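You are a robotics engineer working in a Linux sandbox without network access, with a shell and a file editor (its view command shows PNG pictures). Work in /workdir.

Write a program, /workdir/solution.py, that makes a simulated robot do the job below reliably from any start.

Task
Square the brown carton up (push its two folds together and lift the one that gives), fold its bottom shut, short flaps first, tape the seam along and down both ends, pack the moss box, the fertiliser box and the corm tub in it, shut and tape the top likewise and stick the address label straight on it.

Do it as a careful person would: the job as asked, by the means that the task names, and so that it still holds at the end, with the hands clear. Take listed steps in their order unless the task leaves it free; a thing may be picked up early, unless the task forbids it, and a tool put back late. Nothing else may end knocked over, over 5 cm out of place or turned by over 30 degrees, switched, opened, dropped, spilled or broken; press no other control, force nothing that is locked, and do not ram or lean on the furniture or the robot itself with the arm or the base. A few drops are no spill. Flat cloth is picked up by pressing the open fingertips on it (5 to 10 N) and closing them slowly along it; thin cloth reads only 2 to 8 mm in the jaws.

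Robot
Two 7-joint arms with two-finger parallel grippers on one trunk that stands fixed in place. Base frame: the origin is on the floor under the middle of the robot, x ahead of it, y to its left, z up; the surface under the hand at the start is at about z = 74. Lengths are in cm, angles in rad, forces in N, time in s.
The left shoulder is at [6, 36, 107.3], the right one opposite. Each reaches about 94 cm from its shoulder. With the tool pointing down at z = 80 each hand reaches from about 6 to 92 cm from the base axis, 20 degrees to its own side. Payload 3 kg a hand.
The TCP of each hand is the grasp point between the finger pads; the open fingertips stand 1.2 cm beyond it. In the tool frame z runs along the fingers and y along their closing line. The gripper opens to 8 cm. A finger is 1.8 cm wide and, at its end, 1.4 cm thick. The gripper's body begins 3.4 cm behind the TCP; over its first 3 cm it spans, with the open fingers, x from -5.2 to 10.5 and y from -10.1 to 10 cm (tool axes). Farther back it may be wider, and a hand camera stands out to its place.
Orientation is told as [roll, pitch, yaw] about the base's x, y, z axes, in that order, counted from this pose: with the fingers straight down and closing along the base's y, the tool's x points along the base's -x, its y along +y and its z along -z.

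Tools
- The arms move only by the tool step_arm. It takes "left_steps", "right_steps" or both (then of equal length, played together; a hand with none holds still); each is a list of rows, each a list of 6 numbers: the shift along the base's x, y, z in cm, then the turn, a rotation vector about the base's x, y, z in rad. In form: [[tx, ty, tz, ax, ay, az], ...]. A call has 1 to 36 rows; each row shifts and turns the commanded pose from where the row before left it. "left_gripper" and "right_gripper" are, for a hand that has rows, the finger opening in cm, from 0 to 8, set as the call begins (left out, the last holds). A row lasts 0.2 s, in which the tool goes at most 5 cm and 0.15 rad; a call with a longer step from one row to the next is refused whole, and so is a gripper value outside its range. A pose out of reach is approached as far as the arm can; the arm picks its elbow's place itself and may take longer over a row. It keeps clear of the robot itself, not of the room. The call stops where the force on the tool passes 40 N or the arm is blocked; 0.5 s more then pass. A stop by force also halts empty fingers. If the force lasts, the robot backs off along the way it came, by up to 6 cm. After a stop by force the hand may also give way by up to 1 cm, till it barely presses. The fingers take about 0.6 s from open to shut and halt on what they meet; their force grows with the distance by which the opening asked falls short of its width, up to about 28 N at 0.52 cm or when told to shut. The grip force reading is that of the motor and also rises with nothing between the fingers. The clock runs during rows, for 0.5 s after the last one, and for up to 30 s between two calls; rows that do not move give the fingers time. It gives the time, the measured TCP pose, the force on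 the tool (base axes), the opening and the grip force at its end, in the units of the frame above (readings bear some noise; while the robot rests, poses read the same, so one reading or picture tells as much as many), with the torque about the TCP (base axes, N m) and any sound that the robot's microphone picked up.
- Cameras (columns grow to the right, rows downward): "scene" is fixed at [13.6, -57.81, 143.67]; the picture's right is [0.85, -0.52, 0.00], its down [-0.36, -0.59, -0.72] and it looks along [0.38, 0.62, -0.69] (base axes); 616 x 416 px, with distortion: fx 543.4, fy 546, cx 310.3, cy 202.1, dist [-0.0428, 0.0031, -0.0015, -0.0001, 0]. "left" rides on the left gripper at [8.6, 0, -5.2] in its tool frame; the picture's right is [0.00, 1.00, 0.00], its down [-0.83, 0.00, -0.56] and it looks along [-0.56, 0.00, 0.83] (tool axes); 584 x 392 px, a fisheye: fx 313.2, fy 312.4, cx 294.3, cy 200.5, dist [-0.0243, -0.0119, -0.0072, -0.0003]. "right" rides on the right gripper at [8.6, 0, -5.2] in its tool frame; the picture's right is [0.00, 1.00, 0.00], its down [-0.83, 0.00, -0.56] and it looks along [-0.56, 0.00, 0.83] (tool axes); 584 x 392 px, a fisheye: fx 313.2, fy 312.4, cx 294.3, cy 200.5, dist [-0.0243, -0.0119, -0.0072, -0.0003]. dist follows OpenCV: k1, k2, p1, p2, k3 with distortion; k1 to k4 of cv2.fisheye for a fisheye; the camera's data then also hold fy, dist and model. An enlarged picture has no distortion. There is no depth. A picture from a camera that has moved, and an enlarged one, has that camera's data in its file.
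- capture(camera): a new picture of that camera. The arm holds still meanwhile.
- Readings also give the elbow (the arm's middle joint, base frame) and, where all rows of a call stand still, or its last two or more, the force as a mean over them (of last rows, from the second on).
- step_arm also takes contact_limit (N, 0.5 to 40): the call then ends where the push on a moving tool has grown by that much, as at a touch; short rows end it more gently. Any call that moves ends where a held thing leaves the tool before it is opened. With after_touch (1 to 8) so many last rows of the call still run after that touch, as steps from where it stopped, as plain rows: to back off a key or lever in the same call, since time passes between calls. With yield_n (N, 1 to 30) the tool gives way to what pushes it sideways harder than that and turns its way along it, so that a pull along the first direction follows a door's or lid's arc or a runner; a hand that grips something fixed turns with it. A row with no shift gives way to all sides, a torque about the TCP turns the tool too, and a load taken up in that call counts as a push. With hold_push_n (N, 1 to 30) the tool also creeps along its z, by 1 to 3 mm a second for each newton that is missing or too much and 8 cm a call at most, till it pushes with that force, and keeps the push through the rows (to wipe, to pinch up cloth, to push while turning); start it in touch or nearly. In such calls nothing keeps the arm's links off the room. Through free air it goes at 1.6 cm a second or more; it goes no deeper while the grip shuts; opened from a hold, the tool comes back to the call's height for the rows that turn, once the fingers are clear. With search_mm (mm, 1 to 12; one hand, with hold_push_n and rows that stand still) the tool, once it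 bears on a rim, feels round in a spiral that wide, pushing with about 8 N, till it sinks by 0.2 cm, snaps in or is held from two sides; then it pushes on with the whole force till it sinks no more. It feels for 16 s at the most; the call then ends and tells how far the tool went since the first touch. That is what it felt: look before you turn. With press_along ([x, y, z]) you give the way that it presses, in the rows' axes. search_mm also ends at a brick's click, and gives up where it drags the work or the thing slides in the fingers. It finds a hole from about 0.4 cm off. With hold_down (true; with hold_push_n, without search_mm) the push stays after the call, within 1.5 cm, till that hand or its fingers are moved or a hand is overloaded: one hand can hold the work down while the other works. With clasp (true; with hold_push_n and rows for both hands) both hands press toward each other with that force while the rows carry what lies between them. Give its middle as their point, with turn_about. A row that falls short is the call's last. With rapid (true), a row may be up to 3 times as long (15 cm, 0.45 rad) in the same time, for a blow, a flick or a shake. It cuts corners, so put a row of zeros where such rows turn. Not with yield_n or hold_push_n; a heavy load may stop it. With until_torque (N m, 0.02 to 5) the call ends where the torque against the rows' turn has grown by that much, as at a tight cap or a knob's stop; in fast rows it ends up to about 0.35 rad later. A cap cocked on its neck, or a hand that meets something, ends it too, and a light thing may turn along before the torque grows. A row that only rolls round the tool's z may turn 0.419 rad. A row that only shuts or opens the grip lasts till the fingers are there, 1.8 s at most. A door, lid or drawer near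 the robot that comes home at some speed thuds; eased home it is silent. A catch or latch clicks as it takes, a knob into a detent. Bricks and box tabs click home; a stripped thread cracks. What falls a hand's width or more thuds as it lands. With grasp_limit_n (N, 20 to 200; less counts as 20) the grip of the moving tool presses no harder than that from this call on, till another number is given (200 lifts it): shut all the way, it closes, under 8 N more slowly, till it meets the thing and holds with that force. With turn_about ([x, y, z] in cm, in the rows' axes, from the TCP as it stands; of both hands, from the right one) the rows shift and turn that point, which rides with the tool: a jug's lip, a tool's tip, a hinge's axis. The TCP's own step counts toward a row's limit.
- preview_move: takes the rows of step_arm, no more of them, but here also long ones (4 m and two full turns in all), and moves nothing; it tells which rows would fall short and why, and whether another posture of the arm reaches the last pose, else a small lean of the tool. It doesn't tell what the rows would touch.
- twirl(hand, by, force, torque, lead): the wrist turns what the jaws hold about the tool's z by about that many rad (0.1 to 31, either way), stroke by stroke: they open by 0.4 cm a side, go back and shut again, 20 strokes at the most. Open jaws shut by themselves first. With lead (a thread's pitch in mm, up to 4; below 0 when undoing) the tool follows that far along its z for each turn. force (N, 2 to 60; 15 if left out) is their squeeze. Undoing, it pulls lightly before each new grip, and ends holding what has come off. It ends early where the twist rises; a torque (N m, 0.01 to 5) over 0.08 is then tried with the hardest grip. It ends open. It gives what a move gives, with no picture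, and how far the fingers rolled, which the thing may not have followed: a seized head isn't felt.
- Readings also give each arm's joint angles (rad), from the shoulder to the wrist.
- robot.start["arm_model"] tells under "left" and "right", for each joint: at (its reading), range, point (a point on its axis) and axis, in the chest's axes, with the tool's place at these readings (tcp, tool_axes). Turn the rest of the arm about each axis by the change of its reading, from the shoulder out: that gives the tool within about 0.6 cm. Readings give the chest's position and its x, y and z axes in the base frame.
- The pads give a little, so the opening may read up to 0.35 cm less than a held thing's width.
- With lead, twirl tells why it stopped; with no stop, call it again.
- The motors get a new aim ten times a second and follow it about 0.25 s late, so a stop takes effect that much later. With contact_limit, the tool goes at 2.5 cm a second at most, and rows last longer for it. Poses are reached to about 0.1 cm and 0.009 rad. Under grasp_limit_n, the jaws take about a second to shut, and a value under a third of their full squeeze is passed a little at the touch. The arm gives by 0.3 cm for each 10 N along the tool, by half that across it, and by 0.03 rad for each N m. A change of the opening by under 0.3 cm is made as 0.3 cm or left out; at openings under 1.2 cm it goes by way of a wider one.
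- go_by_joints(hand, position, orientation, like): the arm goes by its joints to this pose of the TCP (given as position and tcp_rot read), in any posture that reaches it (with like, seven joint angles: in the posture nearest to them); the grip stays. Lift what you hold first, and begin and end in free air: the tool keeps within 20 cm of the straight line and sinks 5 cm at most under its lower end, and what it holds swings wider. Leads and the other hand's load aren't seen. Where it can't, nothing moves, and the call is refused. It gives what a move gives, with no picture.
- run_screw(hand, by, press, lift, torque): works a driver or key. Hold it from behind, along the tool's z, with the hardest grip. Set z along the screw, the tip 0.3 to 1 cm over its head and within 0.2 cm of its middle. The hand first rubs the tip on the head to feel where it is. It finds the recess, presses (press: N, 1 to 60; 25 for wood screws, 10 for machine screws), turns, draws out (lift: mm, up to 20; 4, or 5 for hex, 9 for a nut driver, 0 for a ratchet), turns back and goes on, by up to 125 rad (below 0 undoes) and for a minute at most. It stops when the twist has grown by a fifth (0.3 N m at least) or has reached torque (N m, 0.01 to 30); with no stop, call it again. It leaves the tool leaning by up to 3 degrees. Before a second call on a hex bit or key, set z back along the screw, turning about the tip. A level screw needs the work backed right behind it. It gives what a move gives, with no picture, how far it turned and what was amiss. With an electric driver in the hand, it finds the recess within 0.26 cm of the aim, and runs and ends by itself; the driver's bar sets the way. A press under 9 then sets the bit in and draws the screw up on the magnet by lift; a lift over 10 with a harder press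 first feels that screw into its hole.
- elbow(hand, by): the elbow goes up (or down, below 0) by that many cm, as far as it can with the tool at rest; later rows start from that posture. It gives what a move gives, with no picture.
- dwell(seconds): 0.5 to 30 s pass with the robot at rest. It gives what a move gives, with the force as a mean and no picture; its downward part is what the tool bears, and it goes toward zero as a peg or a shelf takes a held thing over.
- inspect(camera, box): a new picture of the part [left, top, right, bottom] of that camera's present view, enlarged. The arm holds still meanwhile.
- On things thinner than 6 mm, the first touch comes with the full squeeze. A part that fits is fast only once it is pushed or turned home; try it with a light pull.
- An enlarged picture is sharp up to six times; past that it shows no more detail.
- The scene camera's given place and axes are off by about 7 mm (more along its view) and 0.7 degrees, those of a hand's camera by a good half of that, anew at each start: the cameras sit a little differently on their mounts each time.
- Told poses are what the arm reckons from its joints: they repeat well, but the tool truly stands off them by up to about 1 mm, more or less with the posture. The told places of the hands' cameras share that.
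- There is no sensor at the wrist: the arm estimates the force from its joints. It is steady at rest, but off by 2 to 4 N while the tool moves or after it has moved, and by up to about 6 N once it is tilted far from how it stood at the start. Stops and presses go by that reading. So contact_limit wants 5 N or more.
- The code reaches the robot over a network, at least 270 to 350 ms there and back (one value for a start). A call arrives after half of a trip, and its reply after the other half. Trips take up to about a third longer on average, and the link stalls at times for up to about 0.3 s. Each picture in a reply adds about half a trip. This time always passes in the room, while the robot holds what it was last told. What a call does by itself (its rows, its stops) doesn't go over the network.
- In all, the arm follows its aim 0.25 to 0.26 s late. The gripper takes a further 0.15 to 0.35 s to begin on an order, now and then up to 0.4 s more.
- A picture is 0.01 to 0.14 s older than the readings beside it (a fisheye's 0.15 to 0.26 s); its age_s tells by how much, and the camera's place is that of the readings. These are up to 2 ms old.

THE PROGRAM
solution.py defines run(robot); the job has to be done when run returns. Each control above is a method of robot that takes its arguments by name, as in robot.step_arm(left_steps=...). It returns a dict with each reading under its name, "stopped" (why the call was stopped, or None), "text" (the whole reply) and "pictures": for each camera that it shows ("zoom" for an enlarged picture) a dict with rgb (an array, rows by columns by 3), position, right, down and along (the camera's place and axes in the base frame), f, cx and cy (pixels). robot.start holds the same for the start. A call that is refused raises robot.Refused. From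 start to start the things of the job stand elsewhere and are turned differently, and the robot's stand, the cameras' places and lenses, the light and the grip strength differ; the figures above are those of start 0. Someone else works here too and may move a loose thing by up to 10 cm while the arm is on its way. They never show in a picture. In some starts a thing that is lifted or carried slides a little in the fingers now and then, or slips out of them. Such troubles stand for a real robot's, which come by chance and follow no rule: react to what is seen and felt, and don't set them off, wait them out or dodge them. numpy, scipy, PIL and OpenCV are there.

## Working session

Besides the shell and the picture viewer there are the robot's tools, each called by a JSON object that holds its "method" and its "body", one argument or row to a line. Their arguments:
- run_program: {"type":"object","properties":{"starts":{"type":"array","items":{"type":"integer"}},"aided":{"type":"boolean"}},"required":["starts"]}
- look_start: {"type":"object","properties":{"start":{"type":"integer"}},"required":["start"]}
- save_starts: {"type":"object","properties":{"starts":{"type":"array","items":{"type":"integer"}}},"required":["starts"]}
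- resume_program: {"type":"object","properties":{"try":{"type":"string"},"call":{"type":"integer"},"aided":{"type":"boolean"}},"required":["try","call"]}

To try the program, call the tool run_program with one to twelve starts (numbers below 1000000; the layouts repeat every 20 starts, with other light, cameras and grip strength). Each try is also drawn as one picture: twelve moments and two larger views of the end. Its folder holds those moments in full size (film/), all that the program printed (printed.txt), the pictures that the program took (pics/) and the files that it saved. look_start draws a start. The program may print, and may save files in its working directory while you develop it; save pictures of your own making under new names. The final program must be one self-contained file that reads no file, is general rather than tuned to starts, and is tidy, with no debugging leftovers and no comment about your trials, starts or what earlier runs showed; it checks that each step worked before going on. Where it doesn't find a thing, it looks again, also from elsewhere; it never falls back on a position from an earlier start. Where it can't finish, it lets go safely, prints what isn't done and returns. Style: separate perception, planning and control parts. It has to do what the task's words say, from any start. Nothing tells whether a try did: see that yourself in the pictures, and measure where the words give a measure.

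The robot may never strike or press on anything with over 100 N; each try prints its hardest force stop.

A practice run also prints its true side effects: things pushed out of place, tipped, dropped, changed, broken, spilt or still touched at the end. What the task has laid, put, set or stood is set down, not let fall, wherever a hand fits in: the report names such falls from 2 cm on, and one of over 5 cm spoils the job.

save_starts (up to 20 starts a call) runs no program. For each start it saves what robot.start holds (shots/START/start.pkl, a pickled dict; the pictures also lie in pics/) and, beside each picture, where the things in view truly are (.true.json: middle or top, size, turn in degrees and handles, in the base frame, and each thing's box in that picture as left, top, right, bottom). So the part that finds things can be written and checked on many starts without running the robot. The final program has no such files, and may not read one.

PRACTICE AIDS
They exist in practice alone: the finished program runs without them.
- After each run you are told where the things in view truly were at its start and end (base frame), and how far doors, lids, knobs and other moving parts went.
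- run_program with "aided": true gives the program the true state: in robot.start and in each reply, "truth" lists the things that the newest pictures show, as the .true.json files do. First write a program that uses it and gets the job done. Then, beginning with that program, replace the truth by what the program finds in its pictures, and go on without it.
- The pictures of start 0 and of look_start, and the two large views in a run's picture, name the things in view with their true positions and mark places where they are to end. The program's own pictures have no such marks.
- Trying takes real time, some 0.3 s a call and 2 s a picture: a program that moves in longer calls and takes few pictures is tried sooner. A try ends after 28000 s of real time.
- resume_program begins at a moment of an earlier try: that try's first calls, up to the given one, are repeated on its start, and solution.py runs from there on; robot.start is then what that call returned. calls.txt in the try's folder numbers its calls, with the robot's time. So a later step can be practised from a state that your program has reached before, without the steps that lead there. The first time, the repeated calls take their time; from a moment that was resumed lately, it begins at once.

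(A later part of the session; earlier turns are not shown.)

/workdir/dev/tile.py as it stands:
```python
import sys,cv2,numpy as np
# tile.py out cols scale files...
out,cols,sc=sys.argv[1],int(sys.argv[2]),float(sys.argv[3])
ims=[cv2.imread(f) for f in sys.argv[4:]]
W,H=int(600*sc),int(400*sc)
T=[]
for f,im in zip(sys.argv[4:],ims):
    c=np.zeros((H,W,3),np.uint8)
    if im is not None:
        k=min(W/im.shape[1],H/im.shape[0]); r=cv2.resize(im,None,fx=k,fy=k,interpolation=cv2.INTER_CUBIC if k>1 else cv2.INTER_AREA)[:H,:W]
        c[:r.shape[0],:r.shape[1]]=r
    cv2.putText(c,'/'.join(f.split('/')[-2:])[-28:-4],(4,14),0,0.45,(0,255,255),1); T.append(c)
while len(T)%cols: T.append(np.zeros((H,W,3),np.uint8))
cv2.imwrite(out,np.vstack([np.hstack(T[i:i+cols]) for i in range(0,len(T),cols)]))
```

```bash
cd /workdir; cat dev/base.py dev/kin.py dev/plan.py dev/start16.py
```

```text
import math
import numpy as np
import cv2
from scipy.spatial.transform import Rotation as Rot

R_DOWN = np.diag([-1.0, 1.0, -1.0])
def V(*a): return np.array(a, float)
def unit(v):
    v = np.asarray(v, float); return v / np.linalg.norm(v)
def rot(axis, a): return Rot.from_rotvec(unit(axis) * a).as_matrix()
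def rx(d): return rot([1,0,0], math.radians(d))
def ry(d): return rot([0,1,0], math.radians(d))
def rz(d): return rot([0,0,1], math.radians(d))
def rpy2R(r): return Rot.from_euler('xyz', r).as_matrix() @ R_DOWN
def R2rpy(R): return Rot.from_matrix(R @ R_DOWN.T).as_euler('xyz')
def rvec(R): return Rot.from_matrix(R).as_rotvec()
def frame_zx(z, x):
    z = unit(z); x = unit(np.asarray(x, float) - z * (z @ np.asarray(x, float)))
    return np.column_stack([x, np.cross(z, x), z])
def frame_zy(z, y):
    z = unit(z); y = unit(np.asarray(y, float) - z * (z @ np.asarray(y, float)))
    return np.column_stack([np.cross(y, z), y, z])
CAM_P = V(8.6, 0, -5.2)
CAM_R = np.column_stack([V(0,1,0), V(-0.8272,0,-0.562), V(-0.562,0,0.8272)])
def look_pose(eye, target, down):
    z = unit(np.asarray(target, float) - eye)
    C = frame_zy(z, down)
    R = C @ CAM_R.T
    u,_,vt = np.linalg.svd(R); R = u@vt
    return np.asarray(eye, float) - R @ CAM_P, R

class Abort(Exception): pass
class Bot:
    def __init__(s, robot):
        s.r = robot; s.last = robot.start; s.n = 0
        s.cmd = {h: s.pose(h) for h in ('left', 'right')}
    def pose(s, h):
        return V(*s.last[h + '_position']), rpy2R(s.last[h + '_tcp_rot'])
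    def force(s, h): return V(*s.last[h + '_ft_force'])
    def show(s, tag=''):
        L = s.last
        print(tag, 't=%.1f' % L['t'], 'STOP' if L.get('stopped') else '')
        for h in ('left', 'right'):
            print('   ', h[0], L[h + '_position'], L[h + '_tcp_rot'], 'F', L[h + '_ft_force'], 'op', L[h + '_opening'], L[h + '_grip_force'], 'q', np.round(L[h + '_joint angles'], 2).tolist())
    def move(s, left=None, right=None, v=4.0, w=0.13, lg=None, rg=None, **kw):
        paths = {}
        for h, p in (('left', left), ('right', right)):
            if p is not None:
                paths[h] = [s.cmd[h]] + (list(p) if isinstance(p, list) else [p])
        m = max(len(p) for p in paths.values())
        rows = {h: [] for h in paths}
        for i in range(m - 1):
            d = {}
            for h, p in paths.items():
                a, b = p[min(i, len(p) - 1)], p[min(i + 1, len(p) - 1)]
                d[h] = (np.asarray(b[0], float) - a[0], rvec(b[1] @ a[1].T))
            n = max(1, *[math.ceil(max(np.linalg.norm(t) / v, np.linalg.norm(r) / w) - 1e-6) for t, r in d.values()])
            for h, (t, r) in d.items():
                rows[h] += [[float(x) for x in np.r_[t, r] / n]] * n
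        N = len(next(iter(rows.values())))
        for k in range(0, N, 36):
            a = {h + '_steps': rows[h][k:k + 36] for h in rows}
            if lg is not None: a['left_gripper'] = lg
            if rg is not None: a['right_gripper'] = rg
            s.last = s.r.step_arm(**a, **kw)
            if s.last['stopped']:
                for h in paths: s.cmd[h] = s.pose(h)
                if 'contact_limit' not in kw:
                    print('stopped:', s.last['stopped'][:120]); s.show(); tru(s,'stop',cams=('scene','left','right'),name='stop'); raise Abort()
                return False
        for h, p in paths.items():
            s.cmd[h] = (np.asarray(p[-1][0], float), p[-1][1])
            q, Q = s.pose(h); dp = np.linalg.norm(q-s.cmd[h][0]); dr = np.linalg.norm(rvec(Q@s.cmd[h][1].T))
            if dp > 1.2+np.linalg.norm(s.force(h))/15 or dr > 0.08:
                print('SHORT', h, round(dp,2), round(dr,3), s.last['text'][:300]); s.show(); raise Abort()
        return True
    def joints(s, h, p, R, like=None):
        kw = {} if like is None else {'like': [float(x) for x in like]}
        s.last = s.r.go_by_joints(hand=h, position=[float(x) for x in p], orientation=[float(x) for x in R2rpy(R)], **kw)
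        s.cmd[h] = s.pose(h)
    def snap(s, cam, name=None, box=None):
        rep = s.r.capture(camera=cam) if box is None else s.r.inspect(camera=cam, box=[int(b) for b in box])
        pic = rep['pictures'][cam if box is None else 'zoom']
        if name:
            import pickle
            cv2.imwrite(name + '.png', pic['rgb'][:, :, ::-1])
            pickle.dump({'pic': pic, 'last': {k: v for k, v in s.last.items() if k != 'pictures'}, 'truth': rep.get('truth')}, open(name + '.pkl', 'wb'))
        return pic

def tru(b, tag='', cams=('scene',), name=None):
    T = {}
    for c in cams:
        rep = b.r.capture(camera=c)
        for x in rep.get('truth') or []: T[x['name']] = x
        if name: cv2.imwrite('%s_%s.png' % (name, c), rep['pictures'][c]['rgb'][:, :, ::-1])
    s = ''
    for n, x in sorted(T.items()):
        if n == 'brown carton': s += 'C%s y%s t%s ' % (x['centre'], x['yaw'], x['tilt'])
        elif 'now' in x: s += ''.join(w[0] for w in n.split()[2:]).upper() + '=%g ' % x['now']
        elif not any(k in n for k in ('moss', 'fert', 'corm', 'label', 'gun', 'leaflet', 'post', 'inside', 'pot')): s += '[%s %s]' % (n, x)
    L = b.last
    print('##', tag, s, 'FL', L['left_ft_force'], 'FR', L['right_ft_force'])
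    return T
def truth0(robot):
    return {x['name']: x for x in robot.start['truth']}

_print = print
def print(*a):
    with open('log.txt', 'a') as f: _print(*a, file=f)
X, Y, Z = np.eye(3)
def dirv(d): return V(math.cos(math.radians(d)), math.sin(math.radians(d)), 0)
def guntruth(b, tag, cam='right', name=None):
    rep = b.r.capture(camera=cam)
    if name: cv2.imwrite(name + '.png', rep['pictures'][cam]['rgb'][:, :, ::-1])
    g = [x for x in rep.get('truth') or [] if 'tape' in x['name']]
    p, R = b.pose('right'); L = b.last
    print('##', tag, [(x['name'][:12], np.round((V(*x['centre']) - p) @ R, 1).tolist(), x['yaw'], x['tilt']) for x in g], 'F', L['right_ft_force'], 'M', L['right_moment'], 'op', L['right_opening'], L['right_grip_force'], [l for l in L['text'].split('\n') if 'sound' in l or 'hear' in l])
class Arm:
    """Kinematics of one arm, from the joint axes that the robot reports."""
    def __init__(self, model, chest, axes):
        A = np.array(axes, float).T
        self.q0 = np.array(model['at'])
        self.lo, self.hi = np.array(model['range']).T
        self.point = np.array(model['point']) @ A.T + chest
        axis = np.array(model['axis']) @ A.T
        self.axis = axis / np.linalg.norm(axis, axis=1)[:, None]
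        self.tcp = A @ np.array(model['tcp']) + chest
        u, _, vt = np.linalg.svd(A @ np.array(model['tool_axes']).T)
        self.tool = u @ vt
        self.K = np.array([[[0, -z, y], [z, 0, -x], [-y, x, 0]] for x, y, z in self.axis])
        self.K2 = self.K @ self.K

    def fk(self, q):
        d = np.asarray(q) - self.q0
        turns = np.eye(3) + np.sin(d)[:, None, None] * self.K + (1 - np.cos(d))[:, None, None] * self.K2
        R, t = np.eye(3), np.zeros(3)
        points, axes = np.zeros((7, 3)), np.zeros((7, 3))
        for i in range(7):
            points[i], axes[i] = R @ self.point[i] + t, R @ self.axis[i]
            R = R @ turns[i]
            t = points[i] - R @ self.point[i]
        return R @ self.tcp + t, R @ self.tool, points, axes

    def ik(self, p, R, q, margin=0.08, steps=40, centre=0.15):
        q = np.array(q, float)
        mid, half = (self.lo + self.hi) / 2, (self.hi - self.lo) / 2
        for k in range(steps):
            tp, tR, points, axes = self.fk(q)
            err = np.r_[(p - tp) / 30, rvec(R @ tR.T)]
            size = np.linalg.norm(err)
            if size < 1e-3 and k > 3:
                break
            J = np.vstack([np.cross(axes, tp - points).T / 30, axes.T])
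            near = (q - mid) / half
            W = 1 / (1 + 20 * near ** 8)
            Jp = (J * W).T @ np.linalg.inv((J * W) @ J.T + 1e-4 * np.eye(6))
            drift = -centre * near ** 5 if k < steps - 6 else np.zeros(7)
            dq = Jp @ err + drift - Jp @ (J @ drift)
            q = np.clip(q + dq * min(1, 0.4 / (np.abs(dq).max() + 1e-9)), self.lo + margin, self.hi - margin)
        tp, tR, _, _ = self.fk(q)
        return q, np.linalg.norm(np.r_[(p - tp) / 30, rvec(R @ tR.T)]) < 0.01

    def room(self, q):
        return float(np.minimum(q - self.lo, self.hi - q).min())
def chain(a, b, r, n): return [np.r_[a + (b - a) * k, r] for k in np.linspace(0, 1, n)]
HAND_BALLS = np.array(chain(V(0,-7,-7), V(0,7,-7), 3.4, 7) + chain(V(0,0,-21.7), V(0,0,-13.7), 4.8, 3)
    + [[9.3,0,-6.3,2.1],[5.5,0,-7.5,1.2],[-3.5,0,-7.4,2.6],[0,-4.5,-1,1.8],[0,4.5,-1,1.8],[0,0,-1,1.8]])
def balls(arm, q, load=None):
    p, R, P, A = arm.fk(q)
    S, E, W = P[0], P[3], P[4]
    fore = A[4] * np.sign(A[4] @ (W - E))
    o = chain(S, P[2], 6, 6) + chain(E - 5 * A[3], E + 5 * A[3], 6, 3) + chain(W - 38.4 * fore, W - 22.4 * fore, 5.8, 4)
    o += chain(W - 20 * fore + 4 * A[5], W + 8.5 * A[5], 3.8, 6) + chain(W, W + 6 * A[5], 5.3, 2) + chain(W, p - 20.7 * R[:, 2], 5.2, 3)
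    t = HAND_BALLS if load is None else np.vstack([HAND_BALLS, load])
    return np.vstack([o, np.c_[p + t[:, :3] @ R.T, t[:, 3]]])
def ballgap(a, b):
    return (np.linalg.norm(a[:, None, :3] - b[None, :, :3], axis=2) - a[:, None, 3] - b[None, :, 3]).min()
def boxgap(a, box):
    c, R, half = box
    d = np.abs((a[:, :3] - c) @ R) - half
    return (np.linalg.norm(np.maximum(d, 0), axis=1) + np.minimum(d.max(axis=1), 0) - a[:, 3]).min()
class Planner:
    def __init__(s, start):
        s.arm = {h: Arm(start['arm_model'][h], V(*start['chest position']), start['chest axes']) for h in ('left', 'right')}
        s.boxes = {}; s.load = {'left': None, 'right': None}; s.rng = np.random.default_rng(0)
        s.posts = np.array([b for a in s.arm.values() for b in chain(a.point[0] - 28 * Z, a.point[0], 8, 5)])
    def clear(s, h, q, other):
        a = balls(s.arm[h], q, s.load[h])
        own = min(ballgap(a[24:], a[:9]), ballgap(a[24:31], a[9:17]) + 1, ballgap(a[34:], a[9:19]) + 1)
        return min([ballgap(a, other) - 3, ballgap(a[12:], s.posts) - 2, own - 1, (a[:, 2] - a[:, 3]).min() - 77] + [boxgap(a, b) for b in s.boxes.values()])
    def route(s, h, q0, q1, other, want=3):
        arm = s.arm[h]
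        c0, c1 = s.clear(h, q0, other), s.clear(h, q1, other)
        def free(a, b):
            n = int(np.abs(b - a).max() / 0.07) + 2
            for k in s.rng.permutation(n):
                q = a + (b - a) * k / (n - 1)
                need = min(want, c0 - 0.3 + 4 * np.abs(q - q0).max(), c1 - 0.3 + 4 * np.abs(q - q1).max())
                if s.clear(h, q, other) < need: return False
            return True
        if free(q0, q1): return [q0, q1]
        vias = [np.clip(q0 + (q1 - q0) * s.rng.uniform(0.1, 0.9) + s.rng.normal(0, 1, 7) * s.rng.uniform(0.1, 0.8), arm.lo + 0.2, arm.hi - 0.2) for _ in range(500)]
        vias.sort(key=lambda q: np.linalg.norm(q - q0) + np.linalg.norm(q - q1))
        heads, tails = [], []
        for q in vias:
            if s.clear(h, q, other) < want: continue
            a, b = free(q0, q), free(q, q1)
            if a and b: return [q0, q, q1]
            if a:
                for t in tails[:5]:
                    if free(q, t): return [q0, q, t, q1]
                heads.append(q)
            if b:
                for t in heads[:5]:
                    if free(t, q): return [q0, t, q, q1]
                tails.append(q)
        return None
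    def legs(s, h, a, b):
        arm = s.arm[h]
        P = np.array([arm.fk(a + (b - a) * k)[0] for k in np.linspace(0, 1, 9)])
        off = np.linalg.norm(P - np.linspace(P[0], P[-1], 9), axis=1).max()
        if off < 12 and P[:, 2].min() > min(P[0, 2], P[-1, 2]) - 3: return [b]
        return s.legs(h, a, (a + b) / 2) + s.legs(h, (a + b) / 2, b)
def jq(b, h): return V(*b.last[h + '_joint angles'])
def travel(b, h, p, R, like):
    if not hasattr(b, 'pl'): b.pl = Planner(START)
    pl = b.pl; arm = pl.arm[h]; o = 'left' if h == 'right' else 'right'
    q1, ok = arm.ik(p, R, like, centre=0.05)
    if not ok: print('no ik'); raise Abort()
    c1=pl.clear(h,q1,balls(pl.arm[o], jq(b, o), pl.load[o]))
    if c1<-1.5: print('goal blocked',c1); raise Abort()
    rt = pl.route(h, jq(b, h), q1, balls(pl.arm[o], jq(b, o), pl.load[o]))
    if rt is None: print('no route'); raise Abort()
    qs = [q for a, c in zip(rt, rt[1:]) for q in pl.legs(h, a, c)]
    def go(q, depth=0):
        try: b.joints(h, *arm.fk(q)[:2], like=q)
        except b.r.Refused as err:
            q0 = jq(b, h); n = int(np.abs(q - q0).max() / 0.12) + 1
            print('   refused -> rows',str(err)[:150],np.round(q,1).tolist())
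            b.move(**{h: [arm.fk(q0 + (q - q0) * k / n)[:2] for k in range(1, n + 1)]})
    for q in qs: go(q)
    b.move(**{h: (p, R)})
    print('   travel', h, len(rt), len(qs), 'dq', np.round(np.abs(jq(b, h) - q1).max(), 2), np.round(q1, 1).tolist())

def gunload(be=18.3,gu=-4.2):
    be=math.radians(be); u=V(-math.cos(be),0,math.sin(be)); v=V(0,1,0); w=np.cross(u,v)
    G=lambda a,b,c=0:(a-gu)*u+(b+1.8)*v+c*w
    return np.array(chain(G(-14.2,-1.8),G(-3,-1.8),1.6,6)+chain(G(14.15,-5.05,-1.7),G(14.15,-5.05,1.7),1.3,3)+chain(G(-2,-2,-1.5),G(12,-3.5,-1.5),1.6,7)+[np.r_[G(3.2+3*math.cos(t),0.75+3*math.sin(t)),3.2] for t in np.arange(8)*math.pi/4])
START={'arm_model': {'left': {'at': [0.04695, -0.12584, 0.00052, 2.34764, -0.00035, 0.92049, 0.04817], 'range': [[-2.86234, 2.86234], [-1.72788, 1.72788], [-2.86234, 2.86234], [0.10472, 3.03687], [-2.86234, 2.86234], [-0.57596, 3.12414], [-3.64774, 2.07694]], 'point': [[6.0, 36.0, 0.0], [6.0, 36.0, 0.0], [2.04, 36.19, 31.35], [10.21, 35.8, 32.39], [45.72, 34.11, 15.68], [45.72, 34.11, 15.68], [54.5, 33.69, 4.98]], 'axis': [[0.0, 0.0, -1.0], [0.047, 0.9989, 0.0], [0.1254, -0.0059, -0.9921], [0.0475, 0.9989, 0.0001], [-0.7946, 0.0378, 0.6059], [0.0477, 0.9989, 0.0003], [0.0006, -0.0003, 1.0]], 'slides': [False, False, False, False, False, False, False], 'tcp': [54.5, 33.7, -5.02], 'tool_axes': [[-1.0, -0.0005, 0.0006], [-0.0005, 1.0, 0.0003], [-0.0006, 0.0003, -1.0]]}, 'right': {'at': [0.16685, -0.11502, 0.09844, 2.28202, 0.01414, 0.97424, 0.25604], 'range': [[-2.86234, 2.86234], [-1.72788, 1.72788], [-2.86234, 2.86234], [0.10472, 3.03687], [-2.86234, 2.86234], [-0.57596, 3.12414], [-3.64774, 2.07694]], 'point': [[6.0, -36.0, 0.0], [6.0, -36.0, 0.0], [2.42, -36.6, 31.39], [10.33, -34.45, 32.33], [45.51, -25.08, 17.58], [45.51, -25.08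, 17.58], [54.02, -22.85, 6.88]], 'axis': [[0.0, 0.0, 1.0], [-0.1661, 0.9861, 0.0], [-0.1132, -0.0191, 0.9934], [-0.2616, 0.9651, -0.0113], [0.8, 0.2103, -0.5619], [-0.2539, 0.9672, 0.0005], [-0.0002, 0.0004, -1.0]], 'slides': [False, False, False, False, False, False, False], 'tcp': [54.01, -22.84, -3.12], 'tool_axes': [[-1.0, -0.0007, 0.0002], [-0.0007, 1.0, 0.0004], [-0.0002, 0.0004, -1.0]]}}, 'chest position': [-0.0, -0.0, 107.3], 'chest axes': [[1.0, 0.0004, 0.0], [-0.0004, 1.0, 0.0], [0.0, 0.0, 1.0]]}
```

```bash
cd /workdir; cat dev/p1.py dev/g.py dev/r2.py
```

```text
def lean(axis, d): return rot(axis, math.radians(d))
def cpose(b, tag='', name=None, cams=('left','right')):
    T = tru(b, tag, cams=cams, name=name); g = lambda n: T.get('brown carton '+n)
    e = t = None
    for n,s in (('front top flap',1),('front bottom flap',-1),('back top flap',-1),('back bottom flap',1)):
        if g(n): e = s*unit(g(n)['axis']); break
    for n in ('left wall','right wall','back wall'):
        if g(n): t = -unit(g(n)['axis'])
    n = np.cross(e,t)
    if g('left wall') and g('right wall'): m = (V(*g('left wall')['centre'])+V(*g('right wall')['centre']))/2
    elif 'brown carton' in T and g('back wall'): m = (V(*T['brown carton']['centre'])+V(*g('back wall')['centre']))/2
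    elif g('back wall'): m = V(*g('back wall')['centre'])-6.675*n
    else: m = V(*T['brown carton']['centre'])+6.675*n
    print('   m', np.round(m,2), 'e', np.round(e,2), 't', np.round(t,2))
    return m, e, t
def drag(b, c, e, c2, e2):
    def P(c,e,z): 
        R = frame_zx(-Z,-e); return (c-6*e+(z+1.05)*Z,R),(c+16*e+(z+1.45)*Z,R)
    def go(ps,**k): return b.move(left=[p[0] for p in ps], right=[p[1] for p in ps], **k)
    go([P(c,e,14)],lg=5,rg=5); go([P(c,e,2)],v=2); go([P(c,e,1.2)],v=0.3)
    go([P(c,e,0.6)],v=0.15); print('drag', b.force('left'), b.force('right'))
    go([P(c2,e2,0.6)],v=1,w=0.05); print('drag', b.force('left'), b.force('right'))
    go([P(c2,e2,6)],v=2)
def square(b, c, e, top=133):
    a = np.cross(Z,e)
    R0 = frame_zx(-Z, -e)
    RLf = lambda t: lean(a,-t)@R0
    RR = lean(a, 4)@R0
    le = lambda R: R@V(-0.85,0,1.2)
    re = RR@V(0.85,0,1.2)
    O = c - 10*e
    def L(s, t=4, z=0.25): return (O+s*e+z*Z-le(RLf(t)), RLf(t))
    def Rr(s, z): return (O+s*e+z*Z-re, RR)
    b.move(left=L(-1,z=6), right=Rr(34,6), lg=3, rg=3)
    b.move(left=L(-1,z=2), right=Rr(34,2), v=2)
    b.move(left=[L(-1),L(-0.1)], right=[Rr(34,.9),Rr(33.3,.9)], v=0.3)
    b.move(right=Rr(30,.9), v=0.15, contact_limit=6)
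    w = (b.cmd['right'][0]+re-O)@e; print('touch at', w)
    def rep(tag):
        r = b.pose('right')[0]+re-O
        tru(b,tag+' %.2f %.2f'%(r@e,r[2]), cams=('right',))
    def both(t, pre, tl=4, zl=0.25, dz=0.1):
        t = math.radians(t)
        return L(-0.1+13*(1-math.cos(t))+pre/2, tl, zl), Rr(w-pre/2, 0.35+dz+13*math.sin(t))
    def go(ps, **k): b.move(left=[p[0] for p in ps], right=[p[1] for p in ps], **k)
    go([both(2,1.4)], v=0.2)
    go([both(8,1.4)], v=0.3); rep('a8')
    go([both(12,1.4),both(20,1.1),both(30,.8,4,.35),both(40,.7,10,.7),both(50,.5,17,.9)], v=0.7); rep('a50')
    go([both(60,.3,23,1.05),both(70,.2,27,1.15),both(79,.1,27,1.15)], v=0.7, w=0.06); rep('a79')
    s0 = 13*(1-math.cos(math.radians(79)))
    def arc(t, dn=0):
        t = math.radians(t); return Rr(w-13+s0+13*math.cos(t), 0.45+13*math.sin(t)-dn)
    b.move(right=arc(79,.6), v=0.2); rep('dn')
    p,R = b.cmd['left']
    b.move(left=[(p-1*e+1*Z,R),(p-5*e+20*Z,R),(p-14*e+25*Z,R0)], v=2)
    b.move(right=[arc(t,.55) for t in (90,100)]+[arc(110,.3),arc(120,0),arc(128,-.1)], v=1); rep('a128')
    b.move(right=[arc(138,-.15)], v=0.15, contact_limit=8); rep('top')
    b.move(right=[arc(t,-.15) for t in (130,120,110,100,90)], v=1); rep('b90')
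    p = b.cmd['right'][0]
    b.move(right=[(p+1*e+1*Z,RR),(p+3*e+14*Z,RR)], v=1.5)
LIKE = {'left':[0.3,0.4,0.3,2.2,1.6,0.7,0.7], 'right':[0.3,0.5,-0.6,2.3,1.3,1.4,0.4]}
def side(i, p, tau, sw=0, edge=0.85, ax=None):
    t=math.radians(tau); R=frame_zx(math.sin(t)*i-math.cos(t)*Z, math.cos(t)*i+math.sin(t)*Z)
    if sw: R = lean(ax,sw)@R
    return p-R@V(edge,0,1.2),R
def go2(b, ps, **k): return b.move(left=[p[0] for p in ps], right=[p[1] for p in ps], **k)
def to_sides(b, m, e):
    for h,i in (('left',e),('right',-e)):
        p = m-20*i; p[2]=108
        b.joints(h,*side(i,p,55),like=LIKE[h])
def turn(b, m, e, half0, half1, off, sgn, m2, e2, sw0=45):
    """half0/half1: (half depth, half height) before; off: clasp point (forward, up) from m; sgn +1 tips away from robot"""
    f = np.cross(Z,e)
    def P(mm, ee, ang, w, sw):
        ff = np.cross(Z,ee); Q = lean(-ee, sgn*ang)
        p = mm + Q@(off[0]*ff+off[1]*Z)
        return side(ee,p-w*ee,63,sgn*sw,ax=-ee), side(-ee,p+w*ee,63,sgn*sw,ax=-ee)
    hi = m+0; hi[2] = 100
    go2(b,[P(hi,e,0,13,-sw0),P(m,e,0,13,-sw0)],lg=5,rg=5, v=3)
    go2(b,[P(m,e,0,11,-sw0)],v=1); go2(b,[P(m,e,0,9.85,-sw0)],v=0.2)
    cpose(b,'clasp')
    path=[]
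    for ang in range(0,91,10):
        k=ang/90; r=math.radians(ang); mm=m+(m2-m)*k; ee=unit(e+(e2-e)*k)
        mm[2]=74+half0[1]*math.cos(r)+half0[0]*math.sin(r)+0.8
        path.append(P(mm,ee,ang,9.85,ang-sw0))
    go2(b,path,v=1.5,w=0.1); cpose(b,'turned',name='turned')
    mm[2]=74+half0[0]+0.05
    go2(b,[P(mm,e2,90,9.85,90-sw0)],v=0.2); cpose(b,'down')
    go2(b,[P(mm,e2,90,10.8,90-sw0)],v=0.3); go2(b,[P(mm,e2,90,13,90-sw0)],v=1)
    hi = mm+0; hi[2]=100
    go2(b,[P(hi,e2,90,14,45-0*sw0),P(hi,e2,90,14,0)])
def flap_pose(h, i, half, ang, r, tau, shift=0):
    a=math.radians(ang); t=math.radians(tau)
    p = h-half*i + r*(math.sin(a)*i+math.cos(a)*Z) + 0.35*(-math.cos(a)*i+math.sin(a)*Z) + shift*np.cross(Z,i)
    return side(i,p,tau,edge=-0.85 if ang>90-tau else 0.85)
def short_flaps(b, m, e, a0=-25):
    h = m+4.2*Z
    P = lambda *a: [flap_pose(h,i,10,*a) for i in (e,-e)]
    go2(b,[P(a0,4.5,60)],lg=4,rg=4, v=2)
    go2(b,[P(0,4,60),P(20,3.6,56),P(40,3,52),P(60,2.7,50),P(90,2.4,48),P(120,2.3,46)],v=0.5)
    go2(b,[P(150,2.3,44)],v=0.15); b.last=b.r.dwell(seconds=8)
    go2(b,[P(100,2.3,44),[(p-5*R[:,2]+2*Z,R) for p,R in P(100,2.3,44)]],v=0.5)
    go2(b,[[side(i,h-18*i+18*Z,50) for i in (e,-e)]])
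def spin(P): return P[0], P[1]@np.diag([-1.,-1,1])
def long_flaps(b, m, e, a0=-25):
    h = m+4.55*Z; f=np.cross(Z,e)
    P = lambda a,r: [flap_pose(h,f,6.5,a,r,55,shift=1.5), spin(flap_pose(h,-f,6.5,a,r,20,shift=1.5))]
    l,r = P(a0,5)
    b.joints('right',r[0]+V(2,-8,14),r[1],like=[0.2,0.3,0,1.8,0,1.5,-3.0])
    b.joints('left',l[0]+V(-3,4,12),l[1],like=[1.0,0.1,0.3,2.4,-1.4,1.0,-0.8]); b.show()
    go2(b,[[(l[0]+5*Z,l[1]),(r[0]+5*Z,r[1])],P(a0,5)],v=2,lg=7,rg=7)
    go2(b,[P(0,5),P(15,4.7)],v=0.5)
    for a,r in ((25,4.5),(35,4.2),(50,3.8),(80,3),(95,3)):
        go2(b,[P(a,r)],v=0.3); tru(b,'l%d'%a,cams=('left',))
    b.last=b.r.dwell(seconds=6); tru(b,'l92',cams=('left','right','scene'),name='l92')
    go2(b,[P(60,3.4),P(20,5),P(-10,12)],v=1)
def stand(b, m, e, m2, e2, foot=4.9):
    def P(k, back=0, lift=0):
        ang=90*k; r=math.radians(ang); ee=unit(e+(e2-e)*k); f=np.cross(Z,ee); Q=lean(-ee,ang)
        mm=m+(m2-m)*k; mm[2]=74+6.85*math.cos(r)+foot*math.sin(r)+lift
        R=Q@lean(-ee,-60)@frame_zy(-Z,ee)
        return mm+Q@(-10.17*ee-9.7*f+2*Z)-back*R[:,2], R
    p,R=P(0,5); travel(b,'left',p+V(0,4,14),R,[1.1,0.3,0.3,2.3,-1.6,1.1,-0.5]); b.move(left=(p,R),lg=3,v=3)
    b.move(left=P(0,3),v=2); b.move(left=P(0),v=1)
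    b.move(left=P(0),lg=0); b.last=b.r.dwell(seconds=1)
    b.move(left=[P(k/9,lift=min(3,k)) for k in range(1,10)],v=1.5,w=0.08); cpose(b,'k',cams=('left',))
    b.move(left=P(1,lift=0.6),v=1); b.move(left=P(1,lift=0.05),v=0.2)
    b.move(left=[P(1)]*4,lg=3); b.move(left=P(1,10),v=2)
GU=-5.0
def take_gun(b):
    b.joints('right',V(50,-42,104),R_DOWN,like=[0,0,0,2.2,0,1,0])
    G = tru(b,'gun',cams=('right',))['green tape gun']
    g = V(*G['centre']); u = dirv(G['yaw']); v = np.cross(Z,u)
    P = g + GU*u - 1.8*v; R = frame_zx(-Z, -u)
    b.move(right=(P+8*Z,R), rg=6)
    b.move(right=(P+1*Z,R), v=2); b.move(right=(P,R), v=0.4)
    b.move(right=(P,R), rg=0); b.last=b.r.dwell(seconds=1)
    b.move(right=(P+18*Z,R), v=1); b.move(right=(P+32*Z,R), v=2); b.last=b.r.dwell(seconds=1); guntruth(b,'lift', name='g2')
    guntruth(b,'lift','scene')
def clasp_turn(b, m, e, m2, e2, tau=83, sw0=60, off=(-4,2.5), w0=9.95):
    def P(k, w, lift=0):
        ang=90*k; r=math.radians(ang); ee=unit(e+(e2-e)*k); f=np.cross(Z,ee); Q=lean(-ee,ang)
        mm=m+(m2-m)*k; mm[2]=74+11.05*math.cos(r)+6.85*math.sin(r)+lift
        p=mm+Q@(off[0]*f+off[1]*Z)
        return side(ee,p-w*ee,tau,ang-sw0,ax=-ee), side(-ee,p+w*ee,tau,ang-sw0,ax=-ee)
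    for k,h in enumerate(('left','right')):
        travel(b,h,*P(0,15,12)[k],like=([0.3,0.5,0.3,2.3,2.2,1.2,-0.9],[0.1,0.5,-0.5,2.4,1.4,1.8,-0.8])[k])
    go2(b,[P(0,13)],lg=5,rg=5,v=3); go2(b,[P(0,11)],v=1); go2(b,[P(0,w0)],v=0.2); say(b,'clasp')
    go2(b,[P(0,w0,1.5)],v=0.5); cpose(b,'up',cams=('scene',))
    go2(b,[P(k/9,w0,1.5) for k in range(1,10)],v=1.5,w=0.1); cpose(b,'turned',cams=('scene',),name='turned')
    go2(b,[P(1,w0,0.3)],v=0.3); cpose(b,'down',cams=('scene',))
    go2(b,[P(1,10.8,0.3)],v=0.3); go2(b,[P(1,13,0.3)],v=1); go2(b,[P(1,15,18)],v=3)
def spread(b, m, e):
    h = m+4.55*Z; f=np.cross(Z,e)
    def P(a,r,tau,up=0):
        a=math.radians(a); out=[]
        for i in (f,-f):
            p=h-6.5*i+r*(math.sin(a)*i+math.cos(a)*Z)+0.2*(math.cos(a)*i-math.sin(a)*Z)+up*Z
            out.append(spin(side(i,p,tau,edge=-0.85)))
        return out
    l,r=P(22,5.4,30,8)
    travel(b,'right',r[0]+V(2,-3,4),r[1],[0.2,0.3,0,1.8,0,1.5,-3.0])
    travel(b,'left',l[0]+V(-3,3,4),l[1],[1.0,0.1,0.3,2.4,-1.0,1.0,-0.0])
    go2(b,[P(22,5.4,30,4)],v=2,lg=5,rg=5); go2(b,[P(22,5.4,30)],v=1); cpose(b,'in',name='s0',cams=('scene','left','right'))
    go2(b,[P(0,5,28),P(-20,5,22),P(-40,5,15)],v=0.5); cpose(b,'-40',cams=('scene',))
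    go2(b,[P(-60,5,8),P(-80,5,0),P(-100,5,0)],v=0.5); cpose(b,'-100',cams=('scene',),name='s1')
    b.last=b.r.dwell(seconds=5)
    go2(b,[P(-70,5,5),P(-40,5,10),P(-30,6,15,3)],v=1); cpose(b,'rest',cams=('scene',))
    l,r=b.cmd['left'],b.cmd['right']
    b.move(left=(l[0]+V(-3,6,12),l[1]),right=(r[0]+V(0,-10,12),r[1]))
def pack(b, name, m, e, s, cam, width, height, floor, like):
    T=tru(b,'goods',cams=('left',))
    if name not in T:
        travel(b,'left',V(55,14,104),R_DOWN,[0.3,0,0,2.2,0,1,0.3]); T=tru(b,'goods',cams=('left',))
    G=T[name]; print(G); g=V(*G['centre']); top=g[2]+height/2
    u=dirv(G['yaw']) if G['size'][0]>G['size'][1] else dirv(G['yaw']+90)
    if name=='corm tub': u=-X
    if u@V(-1,0.5,0)<0: u=-u
    R=frame_zx(-Z,u); p=V(g[0],g[1],top-0.1)
    travel(b,'left',p+10*Z,R,[0.3,0,0,2.2,0,1,0.3]); b.move(left=(p+2*Z,R),lg=min(8,width+2.5),v=2); b.move(left=(p,R),v=0.5)
    b.move(left=(p,R),lg=0,grasp_limit_n=20); b.last=b.r.dwell(seconds=1); print('grip',b.last['left_opening'],b.last['left_grip_force'])
    b.move(left=[(p+2*Z,R)],v=0.7); b.move(left=(V(p[0],p[1],101),R),v=3); print('up',b.last['left_opening'],b.force('left'))
    R2=frame_zx(-Z,-cam*e); q=m+s*e
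    at=lambda z,ds=0:(V(q[0],q[1],z)+ds*e,R2)
    travel(b,'left',*at(101,-cam*1),like); b.move(left=at(92,-cam*1),v=3); b.move(left=[at(86,-cam*1),at(83)],v=1); cpose(b,'83',cams=('left',))
    z=max(80.2,floor+height-0.1+0.15)
    b.move(left=at(z),v=0.3,contact_limit=25); T=tru(b,'low',cams=('left','scene'),name='low_'+name[:4]); print(b.last['left_position'],T.get(name))
    b.move(left=[b.cmd['left']]*5,lg=width+1.2); b.move(left=[at(86,-cam*0.5)],v=1);b.move(left=[at(101,-cam*1)],v=3); T=tru(b,'out',cams=('left',),name='out_'+name[:4]); print(T.get(name)); 
    return cpose(b,'out',cams=('left',))
def short2(b, m, e, ends=(121,106), a0=-25):
    h = m+4.2*Z
    P = lambda a,r,t: [flap_pose(h,i,10,min(a,lim),r,t) for i,lim in zip((e,-e),ends)]
    for k,hh in enumerate(('left','right')):
        p,R=P(a0,4.5,60)[k]; travel(b,hh,p-4*R[:,2]+8*Z,R,LIKE[hh]); cpose(b,hh,cams=("scene",))
    go2(b,[P(a0,4.5,60)],lg=4,rg=4, v=2)
    go2(b,[P(0,4,60),P(20,3.6,56),P(40,3.3,52),P(60,3.3,50),P(90,3.3,50)],v=0.5)
    go2(b,[P(125,3.3,50)],v=0.2)
    b.last=b.r.dwell(seconds=6); cpose(b,'shut',cams=('left','right'),name='sh')
    go2(b,[P(90,3.3,50),P(50,3.3,50),[(p-3*R[:,2]+1*Z,R) for p,R in P(50,3.3,50)]],v=0.8)
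    go2(b,[[side(i,h-20*i+16*Z,50) for i in (e,-e)]])
def push_pose(h,i,a,r,tau,flip=False,shift=0,half=6.5):
    A=math.radians(a); t=math.radians(tau); zt=math.sin(t)*i-math.cos(t)*Z; xt=math.cos(t)*i+math.sin(t)*Z
    along=math.sin(A)*i+math.cos(A)*Z; n=-math.cos(A)*i+math.sin(A)*Z
    p=h-half*i+shift*np.cross(Z,i)+0.35*n
    if a<-tau: p=p+6.5*along+(6.5-r)*zt-0.85*xt
    else: p=p+(r-0.85*(xt@along)*(xt@n<0)*max(0,-(xt@n)))*along+0.85*abs(xt@n)*n
    P=side(i,p,tau,edge=0)
    return spin(P) if flip else P
def long2(b, m, e, a0=-57):
    h = m+4.55*Z; f=np.cross(Z,e)
    A=lambda z,s=0,x=3: spin(side(-f,m+(4.2+0.35+z)*Z+x*f+s*e,18,edge=-0.85))
    B=lambda a,r,tau: push_pose(h,f,a,r,tau)
    p,R=B(a0-12,5,72); travel(b,'left',p-4*R[:,2]+2*Z,R,[1.0,0.1,0.3,2.4,-1.4,1.0,-0.8])
    travel(b,'right',*A(12,0.2),[0.2,0.3,0,1.8,0,1.5,-3.0])
    b.move(right=A(5.5,0.2),rg=8,v=2); b.move(right=[A(3,0.2),A(1.5,0),A(-0.3)],v=0.4); cpose(b,'held',cams=('right','scene'),name='held')
    b.move(left=(p,R),lg=5,v=1.5)
    for a,r,t in ((a0/2,5,70),(0,5,70),(20,4.8,70),(45,4.5,70),(70,4.3,68),(94,4.2,64)):
        b.move(left=B(a,r,t),v=0.5); cpose(b,'b%d'%a,cams=('left',))
    b.move(left=(b.cmd['left'][0]-0.3*Z,b.cmd['left'][1]),v=0.2)
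    b.move(right=A(8,0,4),v=1.5); cpose(b,'left holds',cams=('right',))
    C=lambda a,r,tau: push_pose(h,-f,a,r,tau,True,-3)
    p,R=C(a0,5,5); b.move(right=[(p+1.5*f+7*Z,R)],v=2,rg=5); b.move(right=(p+1.5*f,R),v=1)
    for a,r,t in ((a0,5,5),(a0*2/3,5,10),(a0/3,5,15),(0,5,20),(20,4.8,20),(45,4.5,20),(70,4.2,20),(90,4,20),(97,4,20)):
        b.move(right=C(a,r,t),v=0.5); cpose(b,'c%d'%a,cams=('right',))
    b.last=b.r.dwell(seconds=6); cpose(b,'both',cams=('left','right','scene'),name='both')
    b.move(left=[B(60,4.2,64),B(20,5,64),B(-10,12,55)],v=1); cpose(b,'rest',cams=('left','right'))
def setG(b,be,gu):
    be=math.radians(be); u=V(-math.cos(be),0,math.sin(be)); v=V(0,1,0)
    b.G=np.column_stack([u,v,np.cross(u,v)]); b.roller=(14.15-gu)*u-3.25*v
def inhand(b, cams=('left','scene'), name=None, set=True):
    for cam in cams:
        rep = b.r.capture(camera=cam)
        if name: cv2.imwrite(name + '_'+cam+'.png', rep['pictures'][cam]['rgb'][:, :, ::-1])
        G = [x for x in rep['truth'] if 'tape gun' in x['name']]
        if G: break
    else: print('   no gun seen'); return
    G=G[0]
    p,R = b.pose('right'); c=(V(*G['centre'])-p)@R
    be=math.atan2(c[2],-c[0])
    if set: setG(b,math.degrees(be),-math.hypot(c[0],c[2]))
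    print('   beta %.1f len %.2f vy %.2f'%(math.degrees(be),math.hypot(c[0],c[2]),c[1]), G['yaw'],G['tilt'],[ (x['name'],x) for x in rep['truth'] if 'tape' in x['name'] and 'gun' not in x['name']])
def gpose(b, roller, d, al):
    l=math.radians(al); u=-(math.cos(l)*Z+math.sin(l)*d); v=-(math.cos(l)*d-math.sin(l)*Z)
    R=np.column_stack([u,v,np.cross(u,v)])@b.G.T
    return roller-R@b.roller, R
def say(b,tag):
    L=b.last; print('  ',tag,'FR',L['right_ft_force'],'M',L['right_moment'],'op',L['right_opening'],'FL',L['left_ft_force'],[l for l in L['text'].split('\n') if 'sound' in l.lower() or 'hear' in l.lower()])
def under(i,p,tau):
    t=math.radians(tau); R=frame_zx(math.sin(t)*i-math.cos(t)*Z, -(math.cos(t)*i+math.sin(t)*Z))
    return p-R@V(0.85,0,1.2),R
def pick_gun(b,gu=-4.2,be=17):
    travel(b,'right',V(50,-45,104),R_DOWN,[0,0,0,2.2,0,1,0])
    G = tru(b,'gun',cams=('right',))['green tape gun']
    g = V(*G['centre']); u = dirv(G['yaw']); v = np.cross(Z,u); t=math.radians(be)
    P = g + gu*u - 1.8*v; R = frame_zx(math.sin(t)*u-math.cos(t)*Z, -u)
    b.move(right=(P+8*Z,R), rg=4.5)
    b.move(right=(P+2*Z,R), v=2); b.move(right=(P,R), v=0.3); say(b,'at')
    b.move(right=(P,R), rg=0); b.last=b.r.dwell(seconds=1); say(b,'grip'); print(clear_now(b))
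    b.move(right=(P+3*Z,R), v=0.5); say(b,'up')
    b.move(right=(P+22*Z,R), v=2); inhand(b,('right',),name='up')
def boxes16(b,m,e):
    b.pl=Planner(START); B=b.pl.boxes; f=np.cross(Z,e)
    B['c']=(m+2*Z,np.column_stack([e,f,Z]),V(10.5,7,7))
    B['l']=(V(80.7,-12.3,87.3),rz(-2)@ry(37),V(0.5,21,16.3))
    B['post']=(V(61.7,-59.5,83.2),np.eye(3),V(1.5,1.5,9.2)); B['pots']=(V(47,-60,79),np.eye(3),V(8,4,5)); B['feeder']=(V(67.2,18.3,77.7),np.eye(3),V(6.5,6.5,3.8))
def clear_now(b,h='right'):
    a=balls(b.pl.arm[h],jq(b,h),b.pl.load[h]); o='left'
    return ' '.join('%s%.1f'%(k,boxgap(a,x)) for k,x in b.pl.boxes.items() if k!='c')+' z%.1f'%(a[12:,2]-a[12:,3]).min()+' arms%.1f'%ballgap(a,balls(b.pl.arm[o],jq(b,o)))
def tape(b,m,d):
    top=m+4.8*Z; f=np.cross(Z,d)
    P=lambda s,z,al=21: gpose(b,top+s*d+z*Z,d,al)
    i=rz(35)@f
    L=lambda z,s=5.0,o=0,t=52: under(i,top+s*d+z*Z-o*f,t)
    m2,d2=m,d
    p,R=b.cmd['right']; b.move(right=[(p+3*Z,R),(p+16*Z+3*f,R)],v=1.5); b.pl.boxes['c']=(top-4.8*Z,np.column_stack([d,f,Z]),V(10.5,7,5))
    travel(b,'right',V(50,-55,108),R_DOWN,[0,0,0,2.2,0,1,0])
    b.move(left=[L(-0.9,t=t) for t in (52,42,32,22,12)],v=1,w=0.06); say(b,'pivot'); cpose(b,'pivot',cams=('scene',))
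    pick_gun(b); b.pl.load['right']=gunload(); print(clear_now(b))
    travel(b,'right',V(55,-58,112),b.cmd['right'][1],jq(b,'right'))
    b.move(left=[L(-0.9,t=t) for t in (22,32,42,52)],v=1,w=0.06); say(b,'pivot'); cpose(b,'pivot',cams=('scene',))
    travel(b,'right',*P(-15,7),[-0.1,0.7,0.5,1.2,0.4,2.4,0.2]); inhand(b,('right',),name='w'); print(clear_now(b))
    top=m2+4.8*Z; d=unit(d2*V(1,1,0)); f=np.cross(Z,d)
    b.move(right=[P(-14,-3.6)],v=2); b.move(right=[P(-12.3,-3.6)],v=1); print(clear_now(b))
    b.move(right=[P(-10.38,-3.6)],v=0.3); say(b,'wall')
    b.move(right=[P(-10.38,0)],v=0.3); say(b,'up')
    b.move(right=[P(-10.7,0.5),P(-10.5,0.95),P(-9.8,0.95),P(-5.5,0.95)],v=0.3); say(b,'corner'); print(clear_now(b))
    p,R=b.cmd['left']
    b.move(left=[(p+3*Z,R)],v=0.6); cpose(b,'c',cams=('left','scene'))
    b.move(left=[(p+3*Z-6*f,R),(p+6*Z-14*f-14*d,R)],v=2)
    b.pl.boxes['c']=(top-4.8*Z,np.column_stack([d,f,Z]),V(10.5,7,6))
    L=lambda z,s=-7.5: side(d,top+s*d+z*Z,48,edge=-0.85)
    travel(b,'left',*L(8,-22),[0.3,0.4,0.3,2.2,1.6,0.7,0.7]); b.snap('left','l2')
    b.move(right=[P(6,0.95)],v=0.6); say(b,'top')
    b.move(left=[L(5,-14),L(2)],v=2,lg=7); b.move(left=[L(-0.7)],v=0.3); say(b,'hold'); print(clear_now(b))
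    for s,z,al in ((8,1.0,35),(9.5,1.05,50),(10.3,1.05,60),(11.0,0.7,66),(11.3,0,70),(11.2,-1,70),(11.15,-2.5,70),(11.15,-5.2,70)):
        b.move(right=[P(s,z,al)],v=0.3,w=0.04); say(b,'s%g %g'%(s,z))
    print(clear_now(b)); b.snap('scene','s2')
    for al in (55,45,38,33,29,25):
        b.move(right=[P(11.45,-5.2,al)],v=0.5,w=0.04); say(b,'al%g'%al)
        if 'snap' in b.last['text']: break
    b.move(right=[P(13,-5.2,al),P(16,-3,25),P(17,5,25)],v=0.6); say(b,'off')
    b.move(left=[L(2),L(10,-16)],v=1.5)
def put_gun(b):
    g=V(51.8,-42.9,76.9); u=dirv(2); v=np.cross(Z,u); t=math.radians(18.6)
    p = g -4.17*u - 1.8*v; R = frame_zx(math.sin(t)*u-math.cos(t)*Z, -u)
    travel(b,'right',p+18*Z,R,[-0.34, -0.48, 0.12, 2.7, 0.22, 0.64, -0.42]); inhand(b,('right',))
    b.move(right=(p+1.5*Z,R),v=2); b.move(right=(p-0.05*Z,R),v=0.2)
    b.move(right=[(p-0.05*Z,R)]*4,rg=4.5); b.move(right=(p+14*Z,R),v=2); b.pl.load['right']=None
def run(robot):
    try: main(Bot(robot), robot)
    except Abort: pass
def main(b, robot):
    m,e,t=cpose(b,'long',cams=('scene','left','right')); f=np.cross(Z,e)
    boxes16(b,m,e); b.pl.boxes['c']=(m,np.column_stack([e,f,Z]),V(10.5,7,5))
    b.snap('left','l1')
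    travel(b,'right',*look_pose(m+22*e+17*Z,m+10*e+1*Z,-Z),LIKE['right']); b.snap('right','r1',[170,100,410,300])
    travel(b,'right',*look_pose(m+22*Z-4*f,m,-f),[0,0,0,2.2,0,1,0]); b.snap('right','r2')
    travel(b,'right',V(45,-45,108),R_DOWN,[0,0,0,2.2,0,1,0])
    L=V(63.3,18,81.5)
    travel(b,'left',*look_pose(L+V(-14,0,14),L,-Z),[0.3,0,0,2.2,0,1,0]); b.snap('left','f1',[170,100,410,300]); print(tru(b,'',cams=('left',)))
    travel(b,'left',*look_pose(L+V(-20,0,5),L,-Z),[0.3,0,0,2.2,0,1,0]); b.snap('left','f2',[220,140,360,260])
```

```bash
cd /workdir; ls runs/055_start16; cat runs/055_start16/log.txt | cut -c1-900; cat mkr; cat pv; tail -25 runs/055_start16/calls.txt | cut -c1-200; python3 dev/tile.py /tmp/a.png 2 1 runs/055_start16/f1.png runs/055_start16/f2.png
```

```text
calls.txt
f1.pkl
f1.png
film
film.png
l1.pkl
l1.png
log.txt
pics
printed.txt
r1.pkl
r1.png
r2.pkl
r2.png
solution.py
## long C[56.9, -19.3, 78.7] y-94.0 t90 BTF=90.3 BW=90.9 FTF=90.3 LTF=89.9 LW=89.1 RBF=89.7 RTF=89.9 RW=89.1 [light module {'name': 'light module', 'centre': [39.6, -65.2, 74.9], 'size': [2.6, 2.6, 1.8], 'yaw': 90.0, 'tilt': 0, 'foot_top_z': [74.0, 75.8]}] FL [-0.2, -0.4, -1.2] FR [1.3, -0.4, 0.3]
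   m [ 50.2  -18.95  78.7 ] e [-0.07 -1.    0.  ] t [-0. -0.  1.]
   travel right 2 2 dq 0.0 [0.1, 0.5, -0.6, 2.3, 1.3, 1.7, 0.3]
   travel right 2 2 dq 0.02 [0.2, -0.1, 0.3, 2.7, -2.1, 0.4, -0.7]
   travel right 2 1 dq 0.02 [-0.1, -0.5, -0.1, 2.5, -0.1, 1.1, -0.2]
   travel left 3 2 dq 0.03 [0.6, 0.3, -0.1, 2.6, -2.6, 1.2, -0.1]
##  C[56.9, -19.3, 78.7] y-94.0 t90 BTF=90.3 BW=90.9 FTF=90.3 LTF=89.9 LW=89.1 RTF=89.9 RW=89.1 [light module {'name': 'light module', 'centre': [39.6, -65.2, 74.9], 'size': [2.6, 2.6, 1.8], 'yaw': 90.0, 'tilt': 0, 'foot_top_z': [74.0, 75.8]}] FL [0.5, -1.1, -0.7] FR [0.4, -1.0, 0.6]
{'brown carton': {'name': 'brown carton', 'centre': [56.9, -19.3, 78.7], 'size': [20.0, 9.1, 0.4], 'yaw': -94.0, 'tilt': 90, 'foot_top_z': [74.2, 83.3]}, 'address label': {'name': 'address label', 'centre': [63.3, 18.0, 81.5], 'size': [5.6, 8.6, 0.0], 'yaw': -85.0, 'tilt': 0, 'foot_top_z': [81.4, 81.6]}, 'label feeder': {'name': 'label feeder', 'centre': [67.2, 18.3, 77.7], 'size': [12.0, 11.8, 7.5], 'yaw': -85.0, 'tilt': 0, 'foot_top_z': [74.0, 81.5]}, 'brown carton left wall': {'name': 'brown carton left wall', 'centre': [50.9, -8.8, 78.7], 'moves': 'turns', 'axis': [0.0, 0.0, -1.0], 'pivot': [44.4, -8.7, 78.7], 'now': 89.1, 'shut_open': [90.0, 0.0]}, 'brown carton left top flap': {'name': 'brown carton left top flap', 'centre': [50.7, -12.1, 82.9], 'handles': [[50.6, -14.6, 82.9]], 'moves': 'turns', 'axis': [1.0, -0.05, 0.0], 'pivot': [50.9, -8.8, 82.9], 'now': 89.9, 'shut_open': [90.
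goal blocked -9.113286131906563
#!/bin/bash
cd /workdir; ./mk dev/base.py dev/kin.py dev/plan.py dev/start16.py dev/p1.py dev/g.py dev/r2.py
#!/bin/bash
cd $(/workdir/last); c=$1; s=$2; shift; shift; python3 /workdir/dev/tile.py /tmp/a.png $c $s $(for f in "$@"; do ls ./$f.png ./${f}_left.png ./${f}_right.png ./${f}_scene.png 2>/dev/null; done)
457 863.2 s step_arm
458 863.6 s capture
459 867.3 s step_arm
460 869.8 s step_arm
461 872.6 s step_arm
462 875.1 s step_arm
463 875.5 s capture
464 876.2 s capture
465 876.8 s capture
466 877.3 s capture
467 879.7 s go_by_joints
468 881.8 s go_by_joints
469 882.9 s step_arm
470 883.2 s inspect
471 886.8 s go_by_joints
472 890.2 s go_by_joints
473 891.2 s step_arm
474 891.6 s capture
475 895.6 s go_by_joints
476 896.7 s step_arm
477 899.9 s go_by_joints
478 904.1 s go_by_joints
479 905.2 s step_arm
480 905.6 s inspect
481 906.2 s capture[ WARN:0@0.014] global loadsave.cpp:275 findDecoder imread_('runs/055_start16/f2.png'): can't open/read file: check file path/integrity
```

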